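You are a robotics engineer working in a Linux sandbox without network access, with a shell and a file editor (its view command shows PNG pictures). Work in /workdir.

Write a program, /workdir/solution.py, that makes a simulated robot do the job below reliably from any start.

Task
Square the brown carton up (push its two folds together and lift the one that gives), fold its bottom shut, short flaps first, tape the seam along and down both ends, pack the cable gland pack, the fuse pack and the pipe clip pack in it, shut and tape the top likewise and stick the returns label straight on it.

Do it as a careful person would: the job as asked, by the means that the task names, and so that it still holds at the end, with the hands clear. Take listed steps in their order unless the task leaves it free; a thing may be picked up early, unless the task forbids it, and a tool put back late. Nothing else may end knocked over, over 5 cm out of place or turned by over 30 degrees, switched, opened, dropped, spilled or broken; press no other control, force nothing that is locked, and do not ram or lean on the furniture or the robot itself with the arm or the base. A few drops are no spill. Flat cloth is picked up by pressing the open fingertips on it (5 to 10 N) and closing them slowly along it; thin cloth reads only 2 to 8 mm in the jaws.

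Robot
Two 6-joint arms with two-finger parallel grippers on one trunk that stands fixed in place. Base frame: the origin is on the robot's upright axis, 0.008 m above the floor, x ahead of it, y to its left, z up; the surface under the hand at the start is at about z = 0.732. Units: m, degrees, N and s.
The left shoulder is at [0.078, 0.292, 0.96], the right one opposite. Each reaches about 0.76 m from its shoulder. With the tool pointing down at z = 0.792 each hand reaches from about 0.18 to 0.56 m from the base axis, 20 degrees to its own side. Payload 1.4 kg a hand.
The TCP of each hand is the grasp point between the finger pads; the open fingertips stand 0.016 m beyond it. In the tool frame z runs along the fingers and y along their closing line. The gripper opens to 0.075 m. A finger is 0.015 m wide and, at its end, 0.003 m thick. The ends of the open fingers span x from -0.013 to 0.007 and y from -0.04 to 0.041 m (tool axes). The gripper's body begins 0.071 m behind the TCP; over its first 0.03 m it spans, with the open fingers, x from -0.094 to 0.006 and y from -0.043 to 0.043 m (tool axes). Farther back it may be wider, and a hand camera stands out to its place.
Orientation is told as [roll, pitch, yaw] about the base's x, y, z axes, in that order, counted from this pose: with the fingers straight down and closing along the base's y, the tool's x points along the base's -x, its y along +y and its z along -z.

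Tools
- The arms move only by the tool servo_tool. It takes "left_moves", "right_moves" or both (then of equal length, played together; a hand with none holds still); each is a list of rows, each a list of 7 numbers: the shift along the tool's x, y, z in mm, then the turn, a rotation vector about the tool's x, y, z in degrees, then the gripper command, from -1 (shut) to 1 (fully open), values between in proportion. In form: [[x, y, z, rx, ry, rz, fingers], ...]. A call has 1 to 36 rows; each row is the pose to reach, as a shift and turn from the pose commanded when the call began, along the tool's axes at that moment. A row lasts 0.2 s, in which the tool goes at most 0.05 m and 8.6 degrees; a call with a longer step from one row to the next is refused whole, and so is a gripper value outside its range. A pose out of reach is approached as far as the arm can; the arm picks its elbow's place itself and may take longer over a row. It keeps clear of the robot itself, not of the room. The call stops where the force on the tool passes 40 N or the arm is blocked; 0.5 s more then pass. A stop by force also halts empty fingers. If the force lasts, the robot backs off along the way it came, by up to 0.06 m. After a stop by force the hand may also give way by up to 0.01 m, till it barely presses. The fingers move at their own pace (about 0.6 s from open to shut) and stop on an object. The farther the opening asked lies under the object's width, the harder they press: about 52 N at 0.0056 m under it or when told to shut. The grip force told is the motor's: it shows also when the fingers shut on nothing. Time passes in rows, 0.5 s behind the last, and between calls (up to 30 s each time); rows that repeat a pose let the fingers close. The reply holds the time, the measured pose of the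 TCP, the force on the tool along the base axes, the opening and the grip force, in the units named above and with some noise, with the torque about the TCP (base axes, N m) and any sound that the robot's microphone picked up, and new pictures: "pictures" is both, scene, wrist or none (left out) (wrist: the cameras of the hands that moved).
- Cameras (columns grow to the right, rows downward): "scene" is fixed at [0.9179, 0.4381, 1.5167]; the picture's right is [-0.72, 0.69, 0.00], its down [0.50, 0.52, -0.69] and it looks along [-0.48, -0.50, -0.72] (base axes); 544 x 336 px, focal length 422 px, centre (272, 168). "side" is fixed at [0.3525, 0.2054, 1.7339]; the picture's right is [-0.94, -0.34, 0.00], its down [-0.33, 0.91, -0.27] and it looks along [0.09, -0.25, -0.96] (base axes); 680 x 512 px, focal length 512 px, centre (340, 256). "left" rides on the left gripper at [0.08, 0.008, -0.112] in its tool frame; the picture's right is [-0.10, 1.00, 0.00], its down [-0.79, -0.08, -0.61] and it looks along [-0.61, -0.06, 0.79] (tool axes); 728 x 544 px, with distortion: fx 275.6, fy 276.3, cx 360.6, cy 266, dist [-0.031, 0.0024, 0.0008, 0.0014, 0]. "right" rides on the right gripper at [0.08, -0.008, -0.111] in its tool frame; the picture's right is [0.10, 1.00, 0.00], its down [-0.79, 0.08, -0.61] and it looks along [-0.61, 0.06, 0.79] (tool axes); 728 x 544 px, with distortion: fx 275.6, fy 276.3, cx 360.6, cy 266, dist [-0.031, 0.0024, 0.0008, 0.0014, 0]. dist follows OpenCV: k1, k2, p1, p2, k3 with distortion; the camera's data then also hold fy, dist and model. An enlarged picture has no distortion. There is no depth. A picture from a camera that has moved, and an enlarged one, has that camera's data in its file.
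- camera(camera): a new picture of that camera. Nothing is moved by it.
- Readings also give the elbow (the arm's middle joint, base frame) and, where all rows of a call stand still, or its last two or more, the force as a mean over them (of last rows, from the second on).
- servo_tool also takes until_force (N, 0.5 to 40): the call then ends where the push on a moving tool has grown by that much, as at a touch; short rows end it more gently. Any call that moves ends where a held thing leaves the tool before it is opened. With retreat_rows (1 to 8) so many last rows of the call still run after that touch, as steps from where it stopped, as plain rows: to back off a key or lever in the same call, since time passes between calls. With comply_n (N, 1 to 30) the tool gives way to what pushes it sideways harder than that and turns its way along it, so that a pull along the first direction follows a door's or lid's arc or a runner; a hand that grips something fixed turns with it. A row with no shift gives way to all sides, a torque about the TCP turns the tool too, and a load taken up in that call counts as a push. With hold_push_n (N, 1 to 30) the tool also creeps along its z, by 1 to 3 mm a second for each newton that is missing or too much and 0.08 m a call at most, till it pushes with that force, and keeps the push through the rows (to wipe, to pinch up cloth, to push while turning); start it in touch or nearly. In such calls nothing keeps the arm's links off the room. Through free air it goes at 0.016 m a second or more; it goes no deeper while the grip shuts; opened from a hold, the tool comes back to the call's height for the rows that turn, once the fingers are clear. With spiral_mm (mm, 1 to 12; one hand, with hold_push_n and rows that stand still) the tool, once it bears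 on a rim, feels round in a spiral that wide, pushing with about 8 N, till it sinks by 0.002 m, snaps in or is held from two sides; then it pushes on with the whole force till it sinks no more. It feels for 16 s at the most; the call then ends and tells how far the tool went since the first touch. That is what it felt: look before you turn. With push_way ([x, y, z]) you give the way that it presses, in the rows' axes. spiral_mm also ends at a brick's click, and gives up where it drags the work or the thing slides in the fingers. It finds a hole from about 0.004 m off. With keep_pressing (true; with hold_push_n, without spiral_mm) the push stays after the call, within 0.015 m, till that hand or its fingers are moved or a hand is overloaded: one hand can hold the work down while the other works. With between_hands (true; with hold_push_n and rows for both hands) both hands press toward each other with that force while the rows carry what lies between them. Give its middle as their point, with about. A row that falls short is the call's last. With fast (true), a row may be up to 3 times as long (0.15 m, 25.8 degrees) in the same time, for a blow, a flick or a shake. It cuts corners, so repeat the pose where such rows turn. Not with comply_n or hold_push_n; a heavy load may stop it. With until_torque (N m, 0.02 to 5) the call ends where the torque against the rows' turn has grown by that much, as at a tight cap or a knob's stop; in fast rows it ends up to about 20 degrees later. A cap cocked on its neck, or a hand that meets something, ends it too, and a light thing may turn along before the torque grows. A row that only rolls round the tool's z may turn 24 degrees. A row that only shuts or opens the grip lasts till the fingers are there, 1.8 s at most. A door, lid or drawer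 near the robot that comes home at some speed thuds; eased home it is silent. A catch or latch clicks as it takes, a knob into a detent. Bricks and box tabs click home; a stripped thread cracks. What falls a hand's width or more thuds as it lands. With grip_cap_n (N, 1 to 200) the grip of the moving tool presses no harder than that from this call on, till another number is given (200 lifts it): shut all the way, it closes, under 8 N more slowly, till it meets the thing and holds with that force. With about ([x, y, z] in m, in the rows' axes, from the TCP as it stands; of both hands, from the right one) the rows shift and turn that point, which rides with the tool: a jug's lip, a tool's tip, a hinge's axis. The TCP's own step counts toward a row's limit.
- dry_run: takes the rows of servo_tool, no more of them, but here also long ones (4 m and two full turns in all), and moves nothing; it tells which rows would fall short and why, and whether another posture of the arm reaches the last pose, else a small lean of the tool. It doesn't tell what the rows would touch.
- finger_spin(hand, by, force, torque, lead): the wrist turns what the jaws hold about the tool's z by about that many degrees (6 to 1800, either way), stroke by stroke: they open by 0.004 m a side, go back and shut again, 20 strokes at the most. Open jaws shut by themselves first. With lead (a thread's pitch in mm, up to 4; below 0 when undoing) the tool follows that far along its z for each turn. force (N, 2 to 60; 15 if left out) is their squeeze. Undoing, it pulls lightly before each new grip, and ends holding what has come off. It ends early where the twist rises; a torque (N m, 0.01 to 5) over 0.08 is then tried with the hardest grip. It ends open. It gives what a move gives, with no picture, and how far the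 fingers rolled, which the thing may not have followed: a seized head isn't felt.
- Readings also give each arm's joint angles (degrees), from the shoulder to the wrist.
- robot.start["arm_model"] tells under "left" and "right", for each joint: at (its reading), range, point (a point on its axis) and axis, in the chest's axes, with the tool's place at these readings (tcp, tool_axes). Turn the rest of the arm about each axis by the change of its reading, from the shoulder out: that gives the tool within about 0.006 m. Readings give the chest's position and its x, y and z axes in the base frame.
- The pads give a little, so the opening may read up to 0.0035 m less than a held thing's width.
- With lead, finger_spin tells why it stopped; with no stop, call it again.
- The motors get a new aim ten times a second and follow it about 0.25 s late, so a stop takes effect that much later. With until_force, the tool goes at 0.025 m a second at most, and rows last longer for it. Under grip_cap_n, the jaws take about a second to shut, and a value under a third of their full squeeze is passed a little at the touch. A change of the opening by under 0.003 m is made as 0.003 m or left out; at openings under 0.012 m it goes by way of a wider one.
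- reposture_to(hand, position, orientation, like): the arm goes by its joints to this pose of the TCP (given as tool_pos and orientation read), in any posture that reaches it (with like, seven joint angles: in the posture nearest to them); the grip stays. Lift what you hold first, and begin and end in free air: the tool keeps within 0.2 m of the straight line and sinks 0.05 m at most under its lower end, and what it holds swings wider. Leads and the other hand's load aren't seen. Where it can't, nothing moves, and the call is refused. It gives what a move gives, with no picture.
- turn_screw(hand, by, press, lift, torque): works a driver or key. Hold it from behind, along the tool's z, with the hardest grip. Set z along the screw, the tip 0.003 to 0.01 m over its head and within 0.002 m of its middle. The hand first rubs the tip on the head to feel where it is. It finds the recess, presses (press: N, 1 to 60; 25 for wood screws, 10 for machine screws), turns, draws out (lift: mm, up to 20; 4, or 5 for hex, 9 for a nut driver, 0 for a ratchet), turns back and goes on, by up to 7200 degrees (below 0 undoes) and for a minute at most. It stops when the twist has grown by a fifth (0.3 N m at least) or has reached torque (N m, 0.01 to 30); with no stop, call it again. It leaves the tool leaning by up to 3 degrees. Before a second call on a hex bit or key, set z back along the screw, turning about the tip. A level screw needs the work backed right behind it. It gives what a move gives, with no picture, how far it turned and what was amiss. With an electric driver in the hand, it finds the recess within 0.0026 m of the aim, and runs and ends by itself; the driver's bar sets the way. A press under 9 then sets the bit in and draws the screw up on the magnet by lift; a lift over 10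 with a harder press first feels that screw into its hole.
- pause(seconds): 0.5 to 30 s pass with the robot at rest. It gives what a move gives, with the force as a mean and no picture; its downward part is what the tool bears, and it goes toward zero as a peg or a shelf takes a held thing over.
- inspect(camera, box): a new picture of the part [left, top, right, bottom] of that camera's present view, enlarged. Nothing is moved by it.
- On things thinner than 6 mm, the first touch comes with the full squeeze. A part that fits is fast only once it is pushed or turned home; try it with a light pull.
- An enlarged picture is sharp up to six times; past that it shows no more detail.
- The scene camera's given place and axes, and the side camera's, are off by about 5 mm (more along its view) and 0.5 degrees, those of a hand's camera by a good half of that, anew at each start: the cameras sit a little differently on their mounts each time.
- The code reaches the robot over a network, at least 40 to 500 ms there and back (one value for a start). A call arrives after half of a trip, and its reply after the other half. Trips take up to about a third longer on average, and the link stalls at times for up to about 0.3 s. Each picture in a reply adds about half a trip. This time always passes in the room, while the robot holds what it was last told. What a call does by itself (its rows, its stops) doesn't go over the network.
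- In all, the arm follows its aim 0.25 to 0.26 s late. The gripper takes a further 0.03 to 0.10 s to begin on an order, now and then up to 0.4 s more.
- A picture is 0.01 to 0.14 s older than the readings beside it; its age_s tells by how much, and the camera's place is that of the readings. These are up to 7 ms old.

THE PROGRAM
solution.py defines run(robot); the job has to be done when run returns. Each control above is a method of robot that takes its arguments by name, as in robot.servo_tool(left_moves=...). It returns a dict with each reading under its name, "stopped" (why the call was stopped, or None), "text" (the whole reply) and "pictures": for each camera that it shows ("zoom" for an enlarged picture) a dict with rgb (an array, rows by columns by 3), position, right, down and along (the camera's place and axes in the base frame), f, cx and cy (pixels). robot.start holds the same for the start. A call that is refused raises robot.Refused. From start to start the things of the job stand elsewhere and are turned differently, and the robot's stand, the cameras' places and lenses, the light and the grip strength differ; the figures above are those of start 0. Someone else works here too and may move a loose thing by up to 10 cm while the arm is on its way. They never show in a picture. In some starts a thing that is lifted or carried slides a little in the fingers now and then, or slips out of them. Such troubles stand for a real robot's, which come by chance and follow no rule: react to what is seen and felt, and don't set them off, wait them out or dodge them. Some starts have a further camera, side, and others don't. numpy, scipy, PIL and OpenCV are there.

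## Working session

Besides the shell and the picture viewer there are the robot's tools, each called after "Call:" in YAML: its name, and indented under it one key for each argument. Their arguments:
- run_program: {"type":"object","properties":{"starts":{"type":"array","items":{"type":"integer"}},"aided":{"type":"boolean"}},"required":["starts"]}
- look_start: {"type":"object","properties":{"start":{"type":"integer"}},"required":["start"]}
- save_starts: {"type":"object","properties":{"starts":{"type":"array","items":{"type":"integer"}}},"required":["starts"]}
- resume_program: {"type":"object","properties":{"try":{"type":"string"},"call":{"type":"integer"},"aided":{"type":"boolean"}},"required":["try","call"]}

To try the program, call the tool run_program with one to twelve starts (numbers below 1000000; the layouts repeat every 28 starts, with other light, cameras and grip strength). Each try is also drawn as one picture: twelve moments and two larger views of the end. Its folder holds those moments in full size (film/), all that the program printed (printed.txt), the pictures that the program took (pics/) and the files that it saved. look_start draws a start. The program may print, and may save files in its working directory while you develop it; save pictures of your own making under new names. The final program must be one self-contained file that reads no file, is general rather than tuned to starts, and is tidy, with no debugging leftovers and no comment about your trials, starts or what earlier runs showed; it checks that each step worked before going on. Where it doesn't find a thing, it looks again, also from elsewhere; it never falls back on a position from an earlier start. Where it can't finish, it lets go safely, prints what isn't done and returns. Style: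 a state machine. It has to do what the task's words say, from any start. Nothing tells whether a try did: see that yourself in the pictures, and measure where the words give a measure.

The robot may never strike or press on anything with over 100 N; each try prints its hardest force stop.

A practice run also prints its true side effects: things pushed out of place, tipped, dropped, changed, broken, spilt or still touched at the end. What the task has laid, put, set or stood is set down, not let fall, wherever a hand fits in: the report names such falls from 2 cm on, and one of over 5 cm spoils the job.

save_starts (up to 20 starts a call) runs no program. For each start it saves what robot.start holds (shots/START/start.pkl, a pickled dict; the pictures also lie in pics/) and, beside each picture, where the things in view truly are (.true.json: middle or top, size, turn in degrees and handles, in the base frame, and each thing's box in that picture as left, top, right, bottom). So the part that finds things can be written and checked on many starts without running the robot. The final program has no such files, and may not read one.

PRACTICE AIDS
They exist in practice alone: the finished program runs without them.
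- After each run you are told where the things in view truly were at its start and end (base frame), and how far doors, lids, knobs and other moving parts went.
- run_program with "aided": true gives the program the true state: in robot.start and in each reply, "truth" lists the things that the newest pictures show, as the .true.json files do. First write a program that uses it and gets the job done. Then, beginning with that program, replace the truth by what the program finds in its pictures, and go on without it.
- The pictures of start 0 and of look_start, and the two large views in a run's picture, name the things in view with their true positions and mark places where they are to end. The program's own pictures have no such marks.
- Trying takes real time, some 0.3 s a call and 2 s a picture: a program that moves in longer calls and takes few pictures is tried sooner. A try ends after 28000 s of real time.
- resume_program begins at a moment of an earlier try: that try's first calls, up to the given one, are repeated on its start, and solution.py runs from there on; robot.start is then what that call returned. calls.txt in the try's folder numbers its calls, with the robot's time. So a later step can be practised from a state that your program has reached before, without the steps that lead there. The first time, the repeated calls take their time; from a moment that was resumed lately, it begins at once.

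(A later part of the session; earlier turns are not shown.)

Call:
run_program:
  starts: [57,66,69,71,27,75,76,90]
  aided: true

```text
start 57: the program ran to its end; ended at 1549 s after 1064 calls; force stops 0; side effects: none; picture: runs/119_start57/film.png
truly, at the start (base frame, m): brown carton middle [0.42, -0.215, 0.752], turned -111.0 degrees; cable gland pack middle [0.51, -0.009, 0.77], turned 166.0 degrees; brown carton inside top [0.379, -0.198, 0.828], turned -111.0 degrees; fuse pack middle [0.67, -0.187, 0.76], turned -44.0 degrees; pipe clip pack middle [0.605, 0.134, 0.769], turned -127.0 degrees; returns label middle [0.684, -0.005, 0.825], turned -121.0 degrees; brown carton back bottom flap middle [0.283, -0.322, 0.761], turned to 0.0 degrees (shut 90.0, open 0.0); brown carton front bottom flap middle [0.337, -0.182, 0.752], turned to 0.0 degrees (shut 90.0, open 0.0); brown carton back wall middle [0.366, -0.354, 0.761], turned to 178.0 degrees (shut 90.0, open 0.0); brown carton left bottom flap middle [0.354, -0.151, 0.758], turned to 0.0 degrees (shut 90.0, open 0.0); brown carton right bottom flap middle [0.274, -0.356, 0.754], turned to -0.0 degrees (shut 90.0, open 0.0); brown carton left wall middle [0.433, -0.182, 0.758], turned to 2.0 degrees (shut 90.0, open 0.0); brown carton back top flap middle [0.448, -0.387, 0.761], turned to 0.0 degrees (shut 90.0, open 0.0); brown carton front top flap middle [0.503, -0.247, 0.752], turned to 0.0 degrees (shut 90.0, open 0.0); brown carton left top flap middle [0.512, -0.213, 0.758], turned to 0.0 degrees (shut 90.0, open 0.0); blue tape gun middle [0.245, -0.59, 0.779], turned -33.0 degrees
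truly, at the end (base frame, m): brown carton middle [0.515, -0.082, 0.802], turned -44.0 degrees; cable gland pack middle [0.528, -0.139, 0.777], turned 133.0 degrees; brown carton inside top [0.462, -0.137, 0.758], turned -44.0 degrees; fuse pack middle [0.507, -0.182, 0.806], turned -45.0 degrees; pipe clip pack middle [0.484, -0.2, 0.776], turned 134.0 degrees; returns label middle [0.486, -0.118, 0.855], turned -134.0 degrees; brown carton back top flap middle [0.438, -0.168, 0.853], turned to 90.2 degrees (shut 90.0, open 0.0); brown carton back wall middle [0.412, -0.195, 0.802], turned to 91.9 degrees (shut 90.0, open 0.0); brown carton left top flap middle [0.411, -0.087, 0.849], turned to 90.0 degrees (shut 90.0, open 0.0); brown carton right top flap middle [0.516, -0.191, 0.849], turned to 90.0 degrees (shut 90.0, open 0.0); brown carton front top flap middle [0.488, -0.109, 0.853], turned to 90.3 degrees (shut 90.0, open 0.0); brown carton left wall middle [0.383, -0.061, 0.802], turned to 88.1 degrees (shut 90.0, open 0.0); brown carton back bottom flap middle [0.438, -0.168, 0.752], turned to 90.0 degrees (shut 90.0, open 0.0); brown carton right wall middle [0.544, -0.216, 0.802], turned to 88.1 degrees (shut 90.0, open 0.0); brown carton left bottom flap middle [0.411, -0.087, 0.755], turned to 89.7 degrees (shut 90.0, open 0.0); brown carton front bottom flap middle [0.488, -0.109, 0.752], turned to 90.0 degrees (shut 90.0, open 0.0)
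truly, parts that move: brown carton back bottom flap turns from 90 (shut) to 0 (open) degrees: 0 at the start, -7.7 to 90.3 on the way, 90 at the end; brown carton front bottom flap turns from 90 (shut) to 0 (open) degrees: 0 at the start, -2.1 to 90.3 on the way, 90 at the end; brown carton back wall turns from 90 (shut) to 0 (open) degrees: 178 at the start, 45 to 178 on the way, 91.9 at the end; brown carton left bottom flap turns from 90 (shut) to 0 (open) degrees: 0 at the start, 0 to 112.9 on the way, 89.7 at the end; brown carton right bottom flap turns from 90 (shut) to 0 (open) degrees: -0 at the start, -0 to 111 on the way, 89.7 at the end; brown carton left wall turns from 90 (shut) to 0 (open) degrees: 2 at the start, 2 to 135 on the way, 88.1 at the end; brown carton back top flap turns from 90 (shut) to 0 (open) degrees: 0 at the start, -0.4 to 90.3 on the way, 90.2 at the end; brown carton front top flap turns from 90 (shut) to 0 (open) degrees: 0 at the start, -8.6 to 90.3 on the way, 90.3 at the end

start 66: the program ran to its end; ended at 261 s after 191 calls; force stops 1, the hardest at 56 N; side effects: pk fuses was dropped, not set down; fuse pack was let fall 96 cm into its place; picture: runs/119_start66/film.png
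truly, at the start (base frame, m): cable gland pack middle [0.495, -0.045, 0.76], turned 113.0 degrees; brown carton inside top [0.562, -0.259, 0.819], turned -86.0 degrees; fuse pack middle [0.616, -0.018, 0.75], turned 115.0 degrees; pipe clip pack middle [0.561, 0.182, 0.759], turned 142.0 degrees; returns label middle [0.728, -0.037, 0.815], turned -72.0 degrees; brown carton left bottom flap middle [0.519, -0.227, 0.748], turned to 0.0 degrees (shut 90.0, open 0.0); brown carton front bottom flap middle [0.518, -0.262, 0.742], turned to 0.0 degrees (shut 90.0, open 0.0); brown carton back bottom flap middle [0.528, -0.412, 0.751], turned to 0.0 degrees (shut 90.0, open 0.0); brown carton left wall middle [0.604, -0.221, 0.748], turned to 2.0 degrees (shut 90.0, open 0.0); brown carton right bottom flap middle [0.534, -0.446, 0.744], turned to -0.0 degrees (shut 90.0, open 0.0); brown carton back wall middle [0.617, -0.406, 0.751], turned to 178.0 degrees (shut 90.0, open 0.0); brown carton right wall middle [0.619, -0.441, 0.744], turned to 2.0 degrees (shut 90.0, open 0.0)
truly, at the end (base frame, m): brown carton middle [0.606, -0.256, 0.742], turned -86.0 degrees; cable gland pack middle [0.441, 0.255, 0.76], turned -120.0 degrees; brown carton inside top [0.562, -0.259, 0.819], turned -86.0 degrees; fuse pack middle [0.083, 0.182, 0.056], turned -43.0 degrees; pipe clip pack middle [0.561, 0.182, 0.759], turned 142.0 degrees; returns label middle [0.728, -0.037, 0.815], turned -72.0 degrees; brown carton front bottom flap middle [0.518, -0.262, 0.742], turned to 0.0 degrees (shut 90.0, open 0.0); brown carton left bottom flap middle [0.519, -0.227, 0.748], turned to 0.0 degrees (shut 90.0, open 0.0); brown carton back bottom flap middle [0.528, -0.412, 0.751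], turned to 0.0 degrees (shut 90.0, open 0.0); brown carton right bottom flap middle [0.534, -0.446, 0.744], turned to -0.0 degrees (shut 90.0, open 0.0); brown carton left wall middle [0.604, -0.221, 0.748], turned to 2.0 degrees (shut 90.0, open 0.0); brown carton back wall middle [0.617, -0.406, 0.751], turned to 178.0 degrees (shut 90.0, open 0.0)
truly, parts that move: brown carton left bottom flap turns from 90 (shut) to 0 (open) degrees: 0 at the start, 0 to 0 on the way, 0 at the end; brown carton front bottom flap turns from 90 (shut) to 0 (open) degrees: 0 at the start, 0 to 0 on the way, 0 at the end; brown carton back bottom flap turns from 90 (shut) to 0 (open) degrees: 0 at the start, 0 to 0 on the way, 0 at the end; brown carton left wall turns from 90 (shut) to 0 (open) degrees: 2 at the start, 2 to 2 on the way, 2 at the end; brown carton right bottom flap turns from 90 (shut) to 0 (open) degrees: -0 at the start, -0 to -0 on the way, -0 at the end; brown carton back wall turns from 90 (shut) to 0 (open) degrees: 178 at the start, 178 to 178 on the way, 178 at the end; brown carton right wall turns from 90 (shut) to 0 (open) degrees: 2 at the start, 2 to 2 on the way, 2 at the end; brown carton left top flap turns from 90 (shut) to 0 (open) degrees: 0 at the start, 0 to 0 on the way, 0 at the end

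start 69: the program ran to its end; ended at 220 s after 123 calls; force stops 0; side effects: none; picture: runs/119_start69/film.png
truly, at the start (base frame, m): brown carton middle [0.366, -0.193, 0.748], turned -106.0 degrees; cable gland pack middle [0.456, 0.07, 0.767], turned 46.0 degrees; brown carton inside top [0.323, -0.181, 0.825], turned -106.0 degrees; fuse pack middle [0.506, -0.051, 0.757], turned 169.0 degrees; pipe clip pack middle [0.605, 0.044, 0.766], turned -140.0 degrees; returns label middle [0.661, -0.105, 0.822], turned -123.0 degrees; brown carton back wall middle [0.325, -0.337, 0.758], turned to 178.0 degrees (shut 90.0, open 0.0); brown carton back bottom flap middle [0.239, -0.312, 0.758], turned to 0.0 degrees (shut 90.0, open 0.0); brown carton back top flap middle [0.41, -0.362, 0.758], turned to 0.0 degrees (shut 90.0, open 0.0); brown carton left wall middle [0.376, -0.159, 0.755], turned to 2.0 degrees (shut 90.0, open 0.0); brown carton front bottom flap middle [0.281, -0.168, 0.748], turned to 0.0 degrees (shut 90.0, open 0.0); brown carton front top flap middle [0.452, -0.217, 0.748], turned to 0.0 degrees (shut 90.0, open 0.0); brown carton left bottom flap middle [0.294, -0.136, 0.755], turned to 0.0 degrees (shut 90.0, open 0.0); brown carton left top flap middle [0.457, -0.183, 0.755], turned to 0.0 degrees (shut 90.0, open 0.0); blue tape gun middle [0.178, -0.554, 0.776], turned -40.0 degrees; leaflet middle [0.645, -0.486, 0.879], turned -119.0 degrees
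truly, at the end (base frame, m): brown carton middle [0.305, -0.232, 0.748], turned -104.0 degrees; cable gland pack middle [0.456, 0.07, 0.767], turned 46.0 degrees; brown carton inside top [0.262, -0.221, 0.825], turned -104.0 degrees; fuse pack middle [0.594, 0.222, 0.757], turned 165.0 degrees; pipe clip pack middle [0.605, 0.044, 0.766], turned -140.0 degrees; returns label middle [0.661, -0.105, 0.822], turned -123.0 degrees; brown carton back wall middle [0.306, -0.227, 0.902], turned to 88.3 degrees (shut 90.0, open 0.0); brown carton back top flap middle [0.393, -0.248, 0.902], turned to 0.0 degrees (shut 90.0, open 0.0); brown carton back bottom flap middle [0.22, -0.206, 0.902], turned to 0.0 degrees (shut 90.0, open 0.0); brown carton right wall middle [0.279, -0.338, 0.825], turned to 91.7 degrees (shut 90.0, open 0.0); brown carton right top flap middle [0.362, -0.358, 0.825], turned to 0.3 degrees (shut 90.0, open 0.0); brown carton right bottom flap middle [0.197, -0.317, 0.825], turned to 1.5 degrees (shut 90.0, open 0.0); brown carton left wall middle [0.332, -0.121, 0.825], turned to 91.7 degrees (shut 90.0, open 0.0); brown carton left top flap middle [0.414, -0.142, 0.825], turned to 1.1 degrees (shut 90.0, open 0.0); brown carton left bottom flap middle [0.249, -0.101, 0.825], turned to 0.0 degrees (shut 90.0, open 0.0); brown carton front top flap middle [0.391, -0.253, 0.748], turned to 0.0 degrees (shut 90.0, open 0.0)
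truly, parts that move: brown carton back wall turns from 90 (shut) to 0 (open) degrees: 178 at the start, 45 to 178 on the way, 88.3 at the end; brown carton back bottom flap turns from 90 (shut) to 0 (open) degrees: 0 at the start, 0 to 0 on the way, 0 at the end; brown carton back top flap turns from 90 (shut) to 0 (open) degrees: 0 at the start, 0 to 0 on the way, 0 at the end; brown carton left wall turns from 90 (shut) to 0 (open) degrees: 2 at the start, 2 to 135 on the way, 91.7 at the end; brown carton front bottom flap turns from 90 (shut) to 0 (open) degrees: 0 at the start, 0 to 0.8 on the way, 0.7 at the end; brown carton front top flap turns from 90 (shut) to 0 (open) degrees: 0 at the start, 0 to 0 on the way, 0 at the end; brown carton left bottom flap turns from 90 (shut) to 0 (open) degrees: 0 at the start, 0 to 0 on the way, 0 at the end; brown carton left top flap turns from 90 (shut) to 0 (open) degrees: 0 at the start, 0 to 1.1 on the way, 1.1 at the end

start 71: the program ran to its end; ended at 1286 s after 798 calls; force stops 1, the hardest at 45 N; side effects: none; picture: runs/119_start71/film.png
truly, at the start (base frame, m): brown carton middle [0.357, -0.135, 0.751], turned -136.0 degrees; cable gland pack middle [0.362, 0.109, 0.77], turned 141.0 degrees; brown carton inside top [0.326, -0.103, 0.828], turned -136.0 degrees; fuse pack middle [0.441, 0.184, 0.76], turned -152.0 degrees; pipe clip pack middle [0.579, 0.113, 0.769], turned -135.0 degrees; returns label middle [0.625, 0.006, 0.825], turned -108.0 degrees; brown carton left wall middle [0.382, -0.111, 0.758], turned to 2.0 degrees (shut 90.0, open 0.0); brown carton left bottom flap middle [0.323, -0.05, 0.758], turned to 0.0 degrees (shut 90.0, open 0.0); brown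 carton front bottom flap middle [0.295, -0.072, 0.751], turned to 0.0 degrees (shut 90.0, open 0.0); brown carton back wall middle [0.249, -0.24, 0.761], turned to 178.0 degrees (shut 90.0, open 0.0); brown carton back bottom flap middle [0.187, -0.176, 0.761], turned to 0.0 degrees (shut 90.0, open 0.0); brown carton left top flap middle [0.441, -0.172, 0.758], turned to 0.0 degrees (shut 90.0, open 0.0); brown carton front top flap middle [0.418, -0.199, 0.751], turned to 0.0 degrees (shut 90.0, open 0.0); brown carton back top flap middle [0.311, -0.304, 0.761], turned to 0.0 degrees (shut 90.0, open 0.0); leaflet middle [0.569, -0.358, 0.882], turned -135.0 degrees; label feeder middle [0.649, -0.002, 0.787], turned -108.0 degrees
truly, at the end (base frame, m): brown carton middle [0.496, 0.055, 0.802], turned -62.0 degrees; cable gland pack middle [0.481, -0.004, 0.777], turned 111.0 degrees; brown carton inside top [0.428, 0.02, 0.758], turned -62.0 degrees; fuse pack middle [0.454, -0.033, 0.806], turned 115.0 degrees; pipe clip pack middle [0.426, -0.039, 0.776], turned 119.0 degrees; returns label middle [0.625, 0.006, 0.825], turned -108.0 degrees; brown carton left top flap middle [0.396, 0.083, 0.849], turned to 89.9 degrees (shut 90.0, open 0.0); brown carton left wall middle [0.377, 0.116, 0.802], turned to 87.9 degrees (shut 90.0, open 0.0); leaflet middle [0.541, -0.241, 0.882], turned 169.0 degrees; brown carton right top flap middle [0.462, -0.048, 0.849], turned to 89.9 degrees (shut 90.0, open 0.0); brown carton front top flap middle [0.462, 0.038, 0.853], turned to 90.2 degrees (shut 90.0, open 0.0); brown carton back top flap middle [0.396, -0.003, 0.853], turned to 90.2 degrees (shut 90.0, open 0.0); brown carton right wall middle [0.481, -0.082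, 0.802], turned to 87.9 degrees (shut 90.0, open 0.0); brown carton back wall middle [0.362, -0.021, 0.802], turned to 92.1 degrees (shut 90.0, open 0.0); brown carton left bottom flap middle [0.396, 0.083, 0.755], turned to 89.7 degrees (shut 90.0, open 0.0); blue tape gun middle [0.521, -0.548, 0.777], turned -163.0 degrees
truly, parts that move: brown carton left wall turns from 90 (shut) to 0 (open) degrees: 2 at the start, 2 to 135 on the way, 87.9 at the end; brown carton left bottom flap turns from 90 (shut) to 0 (open) degrees: 0 at the start, 0 to 113.2 on the way, 89.7 at the end; brown carton front bottom flap turns from 90 (shut) to 0 (open) degrees: 0 at the start, -1.3 to 90.3 on the way, 90 at the end; brown carton back wall turns from 90 (shut) to 0 (open) degrees: 178 at the start, 45 to 178 on the way, 92.1 at the end; brown carton back bottom flap turns from 90 (shut) to 0 (open) degrees: 0 at the start, -13.8 to 90.3 on the way, 90 at the end; brown carton left top flap turns from 90 (shut) to 0 (open) degrees: 0 at the start, 0 to 111.3 on the way, 89.9 at the end; brown carton front top flap turns from 90 (shut) to 0 (open) degrees: 0 at the start, -8.3 to 90.3 on the way, 90.2 at the end; brown carton back top flap turns from 90 (shut) to 0 (open) degrees: 0 at the start, 0 to 90.3 on the way, 90.2 at the end

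start 27: the program ran to its end; ended at 539 s after 393 calls; force stops 0; side effects: none; picture: runs/119_start27/film.png
truly, at the start (base frame, m): brown carton middle [0.542, -0.238, 0.752], turned -95.0 degrees; cable gland pack middle [0.532, -0.008, 0.77], turned -179.0 degrees; brown carton inside top [0.498, -0.233, 0.828], turned -95.0 degrees; fuse pack middle [0.696, 0.016, 0.76], turned 58.0 degrees; pipe clip pack middle [0.721, 0.153, 0.769], turned 104.0 degrees; returns label middle [0.78, -0.043, 0.825], turned -106.0 degrees; brown carton front bottom flap middle [0.454, -0.229, 0.752], turned to 0.0 degrees (shut 90.0, open 0.0); brown carton left bottom flap middle [0.461, -0.194, 0.758], turned to 0.0 degrees (shut 90.0, open 0.0); brown carton back bottom flap middle [0.439, -0.378, 0.761], turned to 0.0 degrees (shut 90.0, open 0.0); brown carton left wall middle [0.545, -0.203, 0.758], turned to 2.0 degrees (shut 90.0, open 0.0); brown carton back wall middle [0.528, -0.387, 0.761], turned to 178.0 degrees (shut 90.0, open 0.0); brown carton left top flap middle [0.63, -0.211, 0.758], turned to 0.0 degrees (shut 90.0, open 0.0); brown carton front top flap middle [0.631, -0.246, 0.752], turned to 0.0 degrees (shut 90.0, open 0.0); brown carton back top flap middle [0.616, -0.395, 0.761], turned to 0.0 degrees (shut 90.0, open 0.0)
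truly, at the end (base frame, m): brown carton middle [0.481, -0.153, 0.876], turned -34.0 degrees; cable gland pack middle [0.601, 0.278, 0.77], turned -150.0 degrees; brown carton inside top [0.524, -0.09, 0.921], turned -34.0 degrees; fuse pack middle [0.686, 0.024, 0.76], turned 56.0 degrees; pipe clip pack middle [0.721, 0.153, 0.769], turned 104.0 degrees; returns label middle [0.78, -0.043, 0.825], turned -106.0 degrees; brown carton front bottom flap middle [0.502, -0.122, 0.927], turned to 90.3 degrees (shut 90.0, open 0.0); brown carton left bottom flap middle [0.464, -0.052, 0.923], turned to 90.0 degrees (shut 90.0, open 0.0); brown carton left wall middle [0.433, -0.029, 0.876], turned to 87.4 degrees (shut 90.0, open 0.0); brown carton front top flap middle [0.482, -0.152, 0.788], turned to 2.0 degrees (shut 90.0, open 0.0); blue tape gun middle [0.441, -0.493, 0.779], turned 50.0 degrees; brown carton right bottom flap middle [0.588, -0.131, 0.923], turned to 90.0 degrees (shut 90.0, open 0.0); brown carton back bottom flap middle [0.55, -0.061, 0.927], turned to 90.3 degrees (shut 90.0, open 0.0); brown carton right wall middle [0.619, -0.154, 0.876], turned to 87.4 degrees (shut 90.0, open 0.0); brown carton left top flap middle [0.433, -0.029, 0.792], turned to 0.0 degrees (shut 90.0, open 0.0); brown carton back wall middle [0.572, -0.029, 0.876], turned to 92.6 degrees (shut 90.0, open 0.0)
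truly, parts that move: brown carton front bottom flap turns from 90 (shut) to 0 (open) degrees: 0 at the start, 0 to 90.3 on the way, 90.3 at the end; brown carton left bottom flap turns from 90 (shut) to 0 (open) degrees: 0 at the start, 0 to 117.4 on the way, 90 at the end; brown carton back bottom flap turns from 90 (shut) to 0 (open) degrees: 0 at the start, -7.9 to 90.3 on the way, 90.3 at the end; brown carton left wall turns from 90 (shut) to 0 (open) degrees: 2 at the start, 2 to 135 on the way, 87.4 at the end; brown carton back wall turns from 90 (shut) to 0 (open) degrees: 178 at the start, 45 to 178 on the way, 92.6 at the end; brown carton left top flap turns from 90 (shut) to 0 (open) degrees: 0 at the start, 0 to 0 on the way, 0 at the end; brown carton front top flap turns from 90 (shut) to 0 (open) degrees: 0 at the start, -2.4 to 7.6 on the way, 2 at the end; brown carton back top flap turns from 90 (shut) to 0 (open) degrees: 0 at the start, -2 to 6.3 on the way, 0.1 at the end

start 75: the program ran to its end; ended at 1120 s after 752 calls; force stops 0; side effects: none; picture: runs/119_start75/film.png
truly, at the start (base frame, m): brown carton middle [0.483, -0.108, 0.736], turned -93.0 degrees; cable gland pack middle [0.333, 0.147, 0.754], turned -81.0 degrees; brown carton inside top [0.438, -0.106, 0.813], turned -93.0 degrees; fuse pack middle [0.45, 0.123, 0.744], turned -141.0 degrees; pipe clip pack middle [0.387, 0.307, 0.753], turned -129.0 degrees; returns label middle [0.557, 0.201, 0.81], turned -91.0 degrees; brown carton left bottom flap middle [0.399, -0.069, 0.743], turned to 0.0 degrees (shut 90.0, open 0.0); brown carton front bottom flap middle [0.394, -0.104, 0.736], turned to 0.0 degrees (shut 90.0, open 0.0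); brown carton back bottom flap middle [0.387, -0.254, 0.745], turned to 0.0 degrees (shut 90.0, open 0.0); brown carton left wall middle [0.484, -0.073, 0.743], turned to 2.0 degrees (shut 90.0, open 0.0); brown carton back wall middle [0.476, -0.258, 0.745], turned to 178.0 degrees (shut 90.0, open 0.0); brown carton left top flap middle [0.569, -0.077, 0.743], turned to 0.0 degrees (shut 90.0, open 0.0); brown carton front top flap middle [0.571, -0.112, 0.736], turned to 0.0 degrees (shut 90.0, open 0.0); brown carton back top flap middle [0.565, -0.262, 0.745], turned to 0.0 degrees (shut 90.0, open 0.0); leaflet middle [0.727, -0.123, 0.867], turned -87.0 degrees
truly, at the end (base frame, m): brown carton middle [0.48, -0.03, 0.787], turned -43.0 degrees; cable gland pack middle [0.484, -0.085, 0.761], turned -51.0 degrees; brown carton inside top [0.428, -0.086, 0.742], turned -43.0 degrees; fuse pack middle [0.465, -0.123, 0.791], turned 136.0 degrees; returns label middle [0.448, -0.061, 0.839], turned -133.0 degrees; brown carton back top flap middle [0.405, -0.118, 0.837], turned to 90.2 degrees (shut 90.0, open 0.0); brown carton back wall middle [0.379, -0.146, 0.787], turned to 92.1 degrees (shut 90.0, open 0.0); brown carton right top flap middle [0.483, -0.139, 0.834], turned to 90.0 degrees (shut 90.0, open 0.0); brown carton left top flap middle [0.376, -0.037, 0.834], turned to 90.0 degrees (shut 90.0, open 0.0); brown carton front top flap middle [0.454, -0.058, 0.837], turned to 90.3 degrees (shut 90.0, open 0.0); brown carton right wall middle [0.511, -0.164, 0.787], turned to 87.9 degrees (shut 90.0, open 0.0); brown carton back bottom flap middle [0.405, -0.118, 0.736], turned to 90.0 degrees (shut 90.0, open 0.0); brown carton left wall middle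 [0.347, -0.012, 0.787], turned to 87.9 degrees (shut 90.0, open 0.0); brown carton left bottom flap middle [0.376, -0.037, 0.74], turned to 89.7 degrees (shut 90.0, open 0.0); label feeder middle [0.583, 0.2, 0.772], turned -91.0 degrees; brown carton front bottom flap middle [0.454, -0.058, 0.736], turned to 90.0 degrees (shut 90.0, open 0.0)
truly, parts that move: brown carton left bottom flap turns from 90 (shut) to 0 (open) degrees: 0 at the start, 0 to 117.7 on the way, 89.7 at the end; brown carton front bottom flap turns from 90 (shut) to 0 (open) degrees: 0 at the start, 0 to 90.3 on the way, 90 at the end; brown carton back bottom flap turns from 90 (shut) to 0 (open) degrees: 0 at the start, -7.3 to 90.3 on the way, 90 at the end; brown carton left wall turns from 90 (shut) to 0 (open) degrees: 2 at the start, 2 to 135 on the way, 87.9 at the end; brown carton back wall turns from 90 (shut) to 0 (open) degrees: 178 at the start, 45 to 178 on the way, 92.1 at the end; brown carton left top flap turns from 90 (shut) to 0 (open) degrees: 0 at the start, 0 to 115.7 on the way, 90 at the end; brown carton front top flap turns from 90 (shut) to 0 (open) degrees: 0 at the start, -8.8 to 90.3 on the way, 90.3 at the end; brown carton back top flap turns from 90 (shut) to 0 (open) degrees: 0 at the start, -0.1 to 90.3 on the way, 90.2 at the end

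start 76: the program ran to its end; ended at 1482 s after 944 calls; force stops 0; side effects: pipe clip pack was let fall 2 cm into its place; picture: runs/119_start76/film.png
truly, at the start (base frame, m): brown carton middle [0.435, -0.019, 0.745], turned -68.0 degrees; cable gland pack middle [0.222, 0.295, 0.763], turned 113.0 degrees; brown carton inside top [0.394, -0.036, 0.822], turned -68.0 degrees; fuse pack middle [0.321, 0.326, 0.753], turned 40.0 degrees; pipe clip pack middle [0.415, 0.523, 0.762], turned 49.0 degrees; returns label middle [0.495, 0.363, 0.818], turned -74.0 degrees; brown carton left bottom flap middle [0.343, -0.019, 0.752], turned to 0.0 degrees (shut 90.0, open 0.0); brown carton front bottom flap middle [0.353, -0.053, 0.745], turned to 0.0 degrees (shut 90.0, open 0.0); brown carton left wall middle [0.422, 0.013, 0.752], turned to 2.0 degrees (shut 90.0, open 0.0); brown carton left top flap middle [0.5, 0.046, 0.752], turned to 0.0 degrees (shut 90.0, open 0.0); label feeder middle [0.519, 0.37, 0.781], turned -74.0 degrees; brown carton back bottom flap middle [0.41, -0.191, 0.754], turned to 0.0 degrees (shut 90.0, open 0.0); brown carton front top flap middle [0.517, 0.015, 0.745], turned to 0.0 degrees (shut 90.0, open 0.0); brown carton back wall middle [0.492, -0.158, 0.754], turned to 178.0 degrees (shut 90.0, open 0.0); brown carton right bottom flap middle [0.427, -0.222, 0.748], turned to -0.0 degrees (shut 90.0, open 0.0); brown carton right wall middle [0.506, -0.19, 0.748], turned to 2.0 degrees (shut 90.0, open 0.0)
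truly, at the end (base frame, m): brown carton middle [0.512, -0.036, 0.796], turned -53.0 degrees; cable gland pack middle [0.508, -0.096, 0.77], turned 119.0 degrees; brown carton inside top [0.451, -0.082, 0.751], turned -53.0 degrees; fuse pack middle [0.49, -0.126, 0.8], turned -54.0 degrees; pipe clip pack middle [0.465, -0.143, 0.769], turned -54.0 degrees; returns label middle [0.473, -0.058, 0.848], turned -143.0 degrees; brown carton back top flap middle [0.423, -0.11, 0.846], turned to 90.2 degrees (shut 90.0, open 0.0); brown carton back wall middle [0.393, -0.133, 0.796], turned to 92.1 degrees (shut 90.0, open 0.0); brown carton right top flap middle [0.496, -0.144, 0.842], turned to 90.0 degrees (shut 90.0, open 0.0); label feeder middle [0.52, 0.37, 0.781], turned -74.0 degrees; brown carton right wall middle [0.52, -0.173, 0.796], turned to 87.9 degrees (shut 90.0, open 0.0); brown carton left top flap middle [0.409, -0.025, 0.842], turned to 90.0 degrees (shut 90.0, open 0.0); brown carton front top flap middle [0.482, -0.059, 0.846], turned to 90.3 degrees (shut 90.0, open 0.0); brown carton back bottom flap middle [0.423, -0.11, 0.745], turned to 90.0 degrees (shut 90.0, open 0.0); brown carton left wall middle [0.385, 0.005, 0.796], turned to 87.9 degrees (shut 90.0, open 0.0); blue tape gun middle [0.596, -0.331, 0.772], turned 29.0 degrees
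truly, parts that move: brown carton left bottom flap turns from 90 (shut) to 0 (open) degrees: 0 at the start, 0 to 113.9 on the way, 89.7 at the end; brown carton front bottom flap turns from 90 (shut) to 0 (open) degrees: 0 at the start, -2.1 to 90.3 on the way, 90 at the end; brown carton left wall turns from 90 (shut) to 0 (open) degrees: 2 at the start, 2 to 135 on the way, 87.9 at the end; brown carton left top flap turns from 90 (shut) to 0 (open) degrees: 0 at the start, 0 to 117.4 on the way, 90 at the end; brown carton back bottom flap turns from 90 (shut) to 0 (open) degrees: 0 at the start, -9.3 to 90.3 on the way, 90 at the end; brown carton front top flap turns from 90 (shut) to 0 (open) degrees: 0 at the start, -8.5 to 90.3 on the way, 90.3 at the end; brown carton back wall turns from 90 (shut) to 0 (open) degrees: 178 at the start, 45 to 178 on the way, 92.1 at the end; brown carton right bottom flap turns from 90 (shut) to 0 (open) degrees: -0 at the start, -0 to 114.1 on the way, 89.7 at the end

start 90: the program ran to its end; ended at 816 s after 579 calls; force stops 0; side effects: none; picture: runs/119_start90/film.png
truly, at the start (base frame, m): brown carton middle [0.315, -0.141, 0.742], turned -139.0 degrees; cable gland pack middle [0.383, 0.107, 0.76], turned -81.0 degrees; brown carton inside top [0.286, -0.108, 0.819], turned -139.0 degrees; fuse pack middle [0.493, 0.05, 0.75], turned -87.0 degrees; pipe clip pack middle [0.618, 0.135, 0.759], turned -108.0 degrees; returns label middle [0.623, -0.066, 0.815], turned -108.0 degrees; brown carton left top flap middle [0.397, -0.183, 0.748], turned to 0.0 degrees (shut 90.0, open 0.0); brown carton left wall middle [0.342, -0.119, 0.748], turned to 2.0 degrees (shut 90.0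, open 0.0); brown carton front top flap middle [0.373, -0.209, 0.742], turned to 0.0 degrees (shut 90.0, open 0.0); brown carton left bottom flap middle [0.286, -0.054, 0.748], turned to 0.0 degrees (shut 90.0, open 0.0); brown carton front bottom flap middle [0.257, -0.074, 0.742], turned to 0.0 degrees (shut 90.0, open 0.0); brown carton back top flap middle [0.259, -0.306, 0.751], turned to 0.0 degrees (shut 90.0, open 0.0); brown carton back wall middle [0.201, -0.239, 0.751], turned to 178.0 degrees (shut 90.0, open 0.0); brown carton back bottom flap middle [0.143, -0.171, 0.751], turned to 0.0 degrees (shut 90.0, open 0.0); label feeder middle [0.648, -0.074, 0.778], turned -108.0 degrees; blue tape gun middle [0.203, -0.498, 0.769], turned -9.0 degrees
truly, at the end (base frame, m): brown carton middle [0.46, -0.086, 0.793], turned -46.0 degrees; cable gland pack middle [0.562, 0.275, 0.76], turned 14.0 degrees; brown carton inside top [0.406, -0.14, 0.748], turned -46.0 degrees; fuse pack middle [0.459, 0.222, 0.75], turned 15.0 degrees; pipe clip pack middle [0.618, 0.135, 0.759], turned -108.0 degrees; returns label middle [0.623, -0.066, 0.815], turned -108.0 degrees; brown carton back top flap middle [0.355, -0.198, 0.881], turned to 0.1 degrees (shut 90.0, open 0.0); brown carton right top flap middle [0.486, -0.222, 0.878], turned to -0.1 degrees (shut 90.0, open 0.0); brown carton back wall middle [0.355, -0.198, 0.793], turned to 92.3 degrees (shut 90.0, open 0.0); brown carton left top flap middle [0.329, -0.062, 0.878], turned to -0.0 degrees (shut 90.0, open 0.0); brown carton front top flap middle [0.461, -0.085, 0.881], turned to -1.4 degrees (shut 90.0, open 0.0); blue tape gun middle [0.257, -0.463, 0.769], turned 40.0 degrees; brown carton right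 wall middle [0.486, -0.222, 0.793], turned to 87.7 degrees (shut 90.0, open 0.0); brown carton back bottom flap middle [0.382, -0.171, 0.742], turned to 90.2 degrees (shut 90.0, open 0.0); brown carton left wall middle [0.329, -0.062, 0.793], turned to 87.7 degrees (shut 90.0, open 0.0); brown carton left bottom flap middle [0.357, -0.088, 0.746], turned to 89.9 degrees (shut 90.0, open 0.0)
truly, parts that move: brown carton left top flap turns from 90 (shut) to 0 (open) degrees: 0 at the start, 0 to 0 on the way, -0 at the end; brown carton left wall turns from 90 (shut) to 0 (open) degrees: 2 at the start, 2 to 135 on the way, 87.7 at the end; brown carton front top flap turns from 90 (shut) to 0 (open) degrees: 0 at the start, -6.9 to 2.4 on the way, -1.4 at the end; brown carton left bottom flap turns from 90 (shut) to 0 (open) degrees: 0 at the start, 0 to 108.5 on the way, 89.9 at the end; brown carton front bottom flap turns from 90 (shut) to 0 (open) degrees: 0 at the start, 0 to 90.3 on the way, 90.2 at the end; brown carton back top flap turns from 90 (shut) to 0 (open) degrees: 0 at the start, 0 to 2.7 on the way, 0.1 at the end; brown carton back wall turns from 90 (shut) to 0 (open) degrees: 178 at the start, 45 to 178 on the way, 92.3 at the end; brown carton back bottom flap turns from 90 (shut) to 0 (open) degrees: 0 at the start, -12.3 to 90.3 on the way, 90.2 at the end
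```

```bash
cd /workdir && ./sm 119
```

```text
27: arrange@52 !SETBACK 83 the left arm cannot reach [arrange, put_aside, carry, fetch, plan_aside, plan_carry, rate_holds, __init__] | arrange@86 !SETBACK 99 the left arm cannot reach [arrange, put_aside, carry, fetch, plan_aside, plan_carry, rate_holds, __init__] | turn@381 !SETBACK 381 the right arm has no room [turn, lift_by_walls, plan_lift, __init__] | turn@384 !SETBACK 384 the right arm has no room [turn, lift_by_walls, plan_lift, __init__] | END in turn@390 393 631s (6 events)
57: fold_long_flaps@235 !STOP 249 row 5 (left hand): the held thing left the tool | finish_tape@353 !SETBACK 376 the roller is off the seam [finish_tape, stick, roll] | stow_pack@663 !STOP 665 row 5 (left hand): the held thing left the tool | !SETBACK 666 an arm has met something [stow_pack, travel, go, move, play, play] | END in check_label@1054 1064 1554s (7 events)
66: arrange@54 !reach 81 left [ 25.  88.  14.  47.  66. -32.] | !reach 82 left [ 25.  89.  14.  48.  67. -32.] | !reach 83 left [ 25.  89.  14.  48.  67. -32.] | !reach 84 left [ 25.  86.  14.  49.  66. -32.] | END in arrange@164 191 304s (18 events)
69: square@79 !reach 107 right [-50.  28.  92.  91.  43. -52.] | !SHORT 107 right row 3 (row 3: joint 4 at its end (1 is at the shoulder); short by 0.01 m and 0.0 degrees) | stand@111 !SETBACK 111 the left arm has no room [stand, lift_by_flap, plan_stand, __init__] | !reach 112 right [-50.  28.  92.  91.  43. -52.] | END in stand@120 123 254s (7 events)
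71: fold_long_flaps@191 !STOP 205 row 6 (left hand): the held thing left the tool | fold_long_flaps@543 !STOP 557 row 6 (left hand): the held thing left the tool | park_gun@688 !STOP 698 row 1 (right hand): the force on the tool passed its limit at 45 N (the readings are from after the stop) | !SETBACK 699 an arm has met something [park_gun, put, release, grip, go, move, play, play] | END in return_gun@776 798 1290s (9 events)
75: END in check_label@742 752 1192s (0 events)
76: fold_long_flaps@166 !STOP 180 row 5 (left hand): the held thing left the tool | take_pack@350 !SETBACK 448 the cable gland pack cannot be taken [take_pack, fetch] | fold_long_flaps@604 !STOP 618 row 6 (left hand): the held thing left the tool | start_tape@684 !STOP 685 row 7 (right hand): the held thing left the tool | END in check_label@934 944 1428s (5 events)
90: fold_long_flaps@197 !STOP 211 row 6 (left hand): the held thing left the tool | stow_pack@439 !SHORT 449 left  row 7 (row 7: the arm would meet the other arm; short by 0.009 m and 1.0 degrees) | !SETBACK 450 an arm has met something [stow_pack, go, move, play, play] | stow_pack@478 !SHORT 487 left  row 6 (row 6: the arm would meet the other arm; short by 0.008 m and 1.0 degrees) | END in stow_pack@553 579 886s (9 events)
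```

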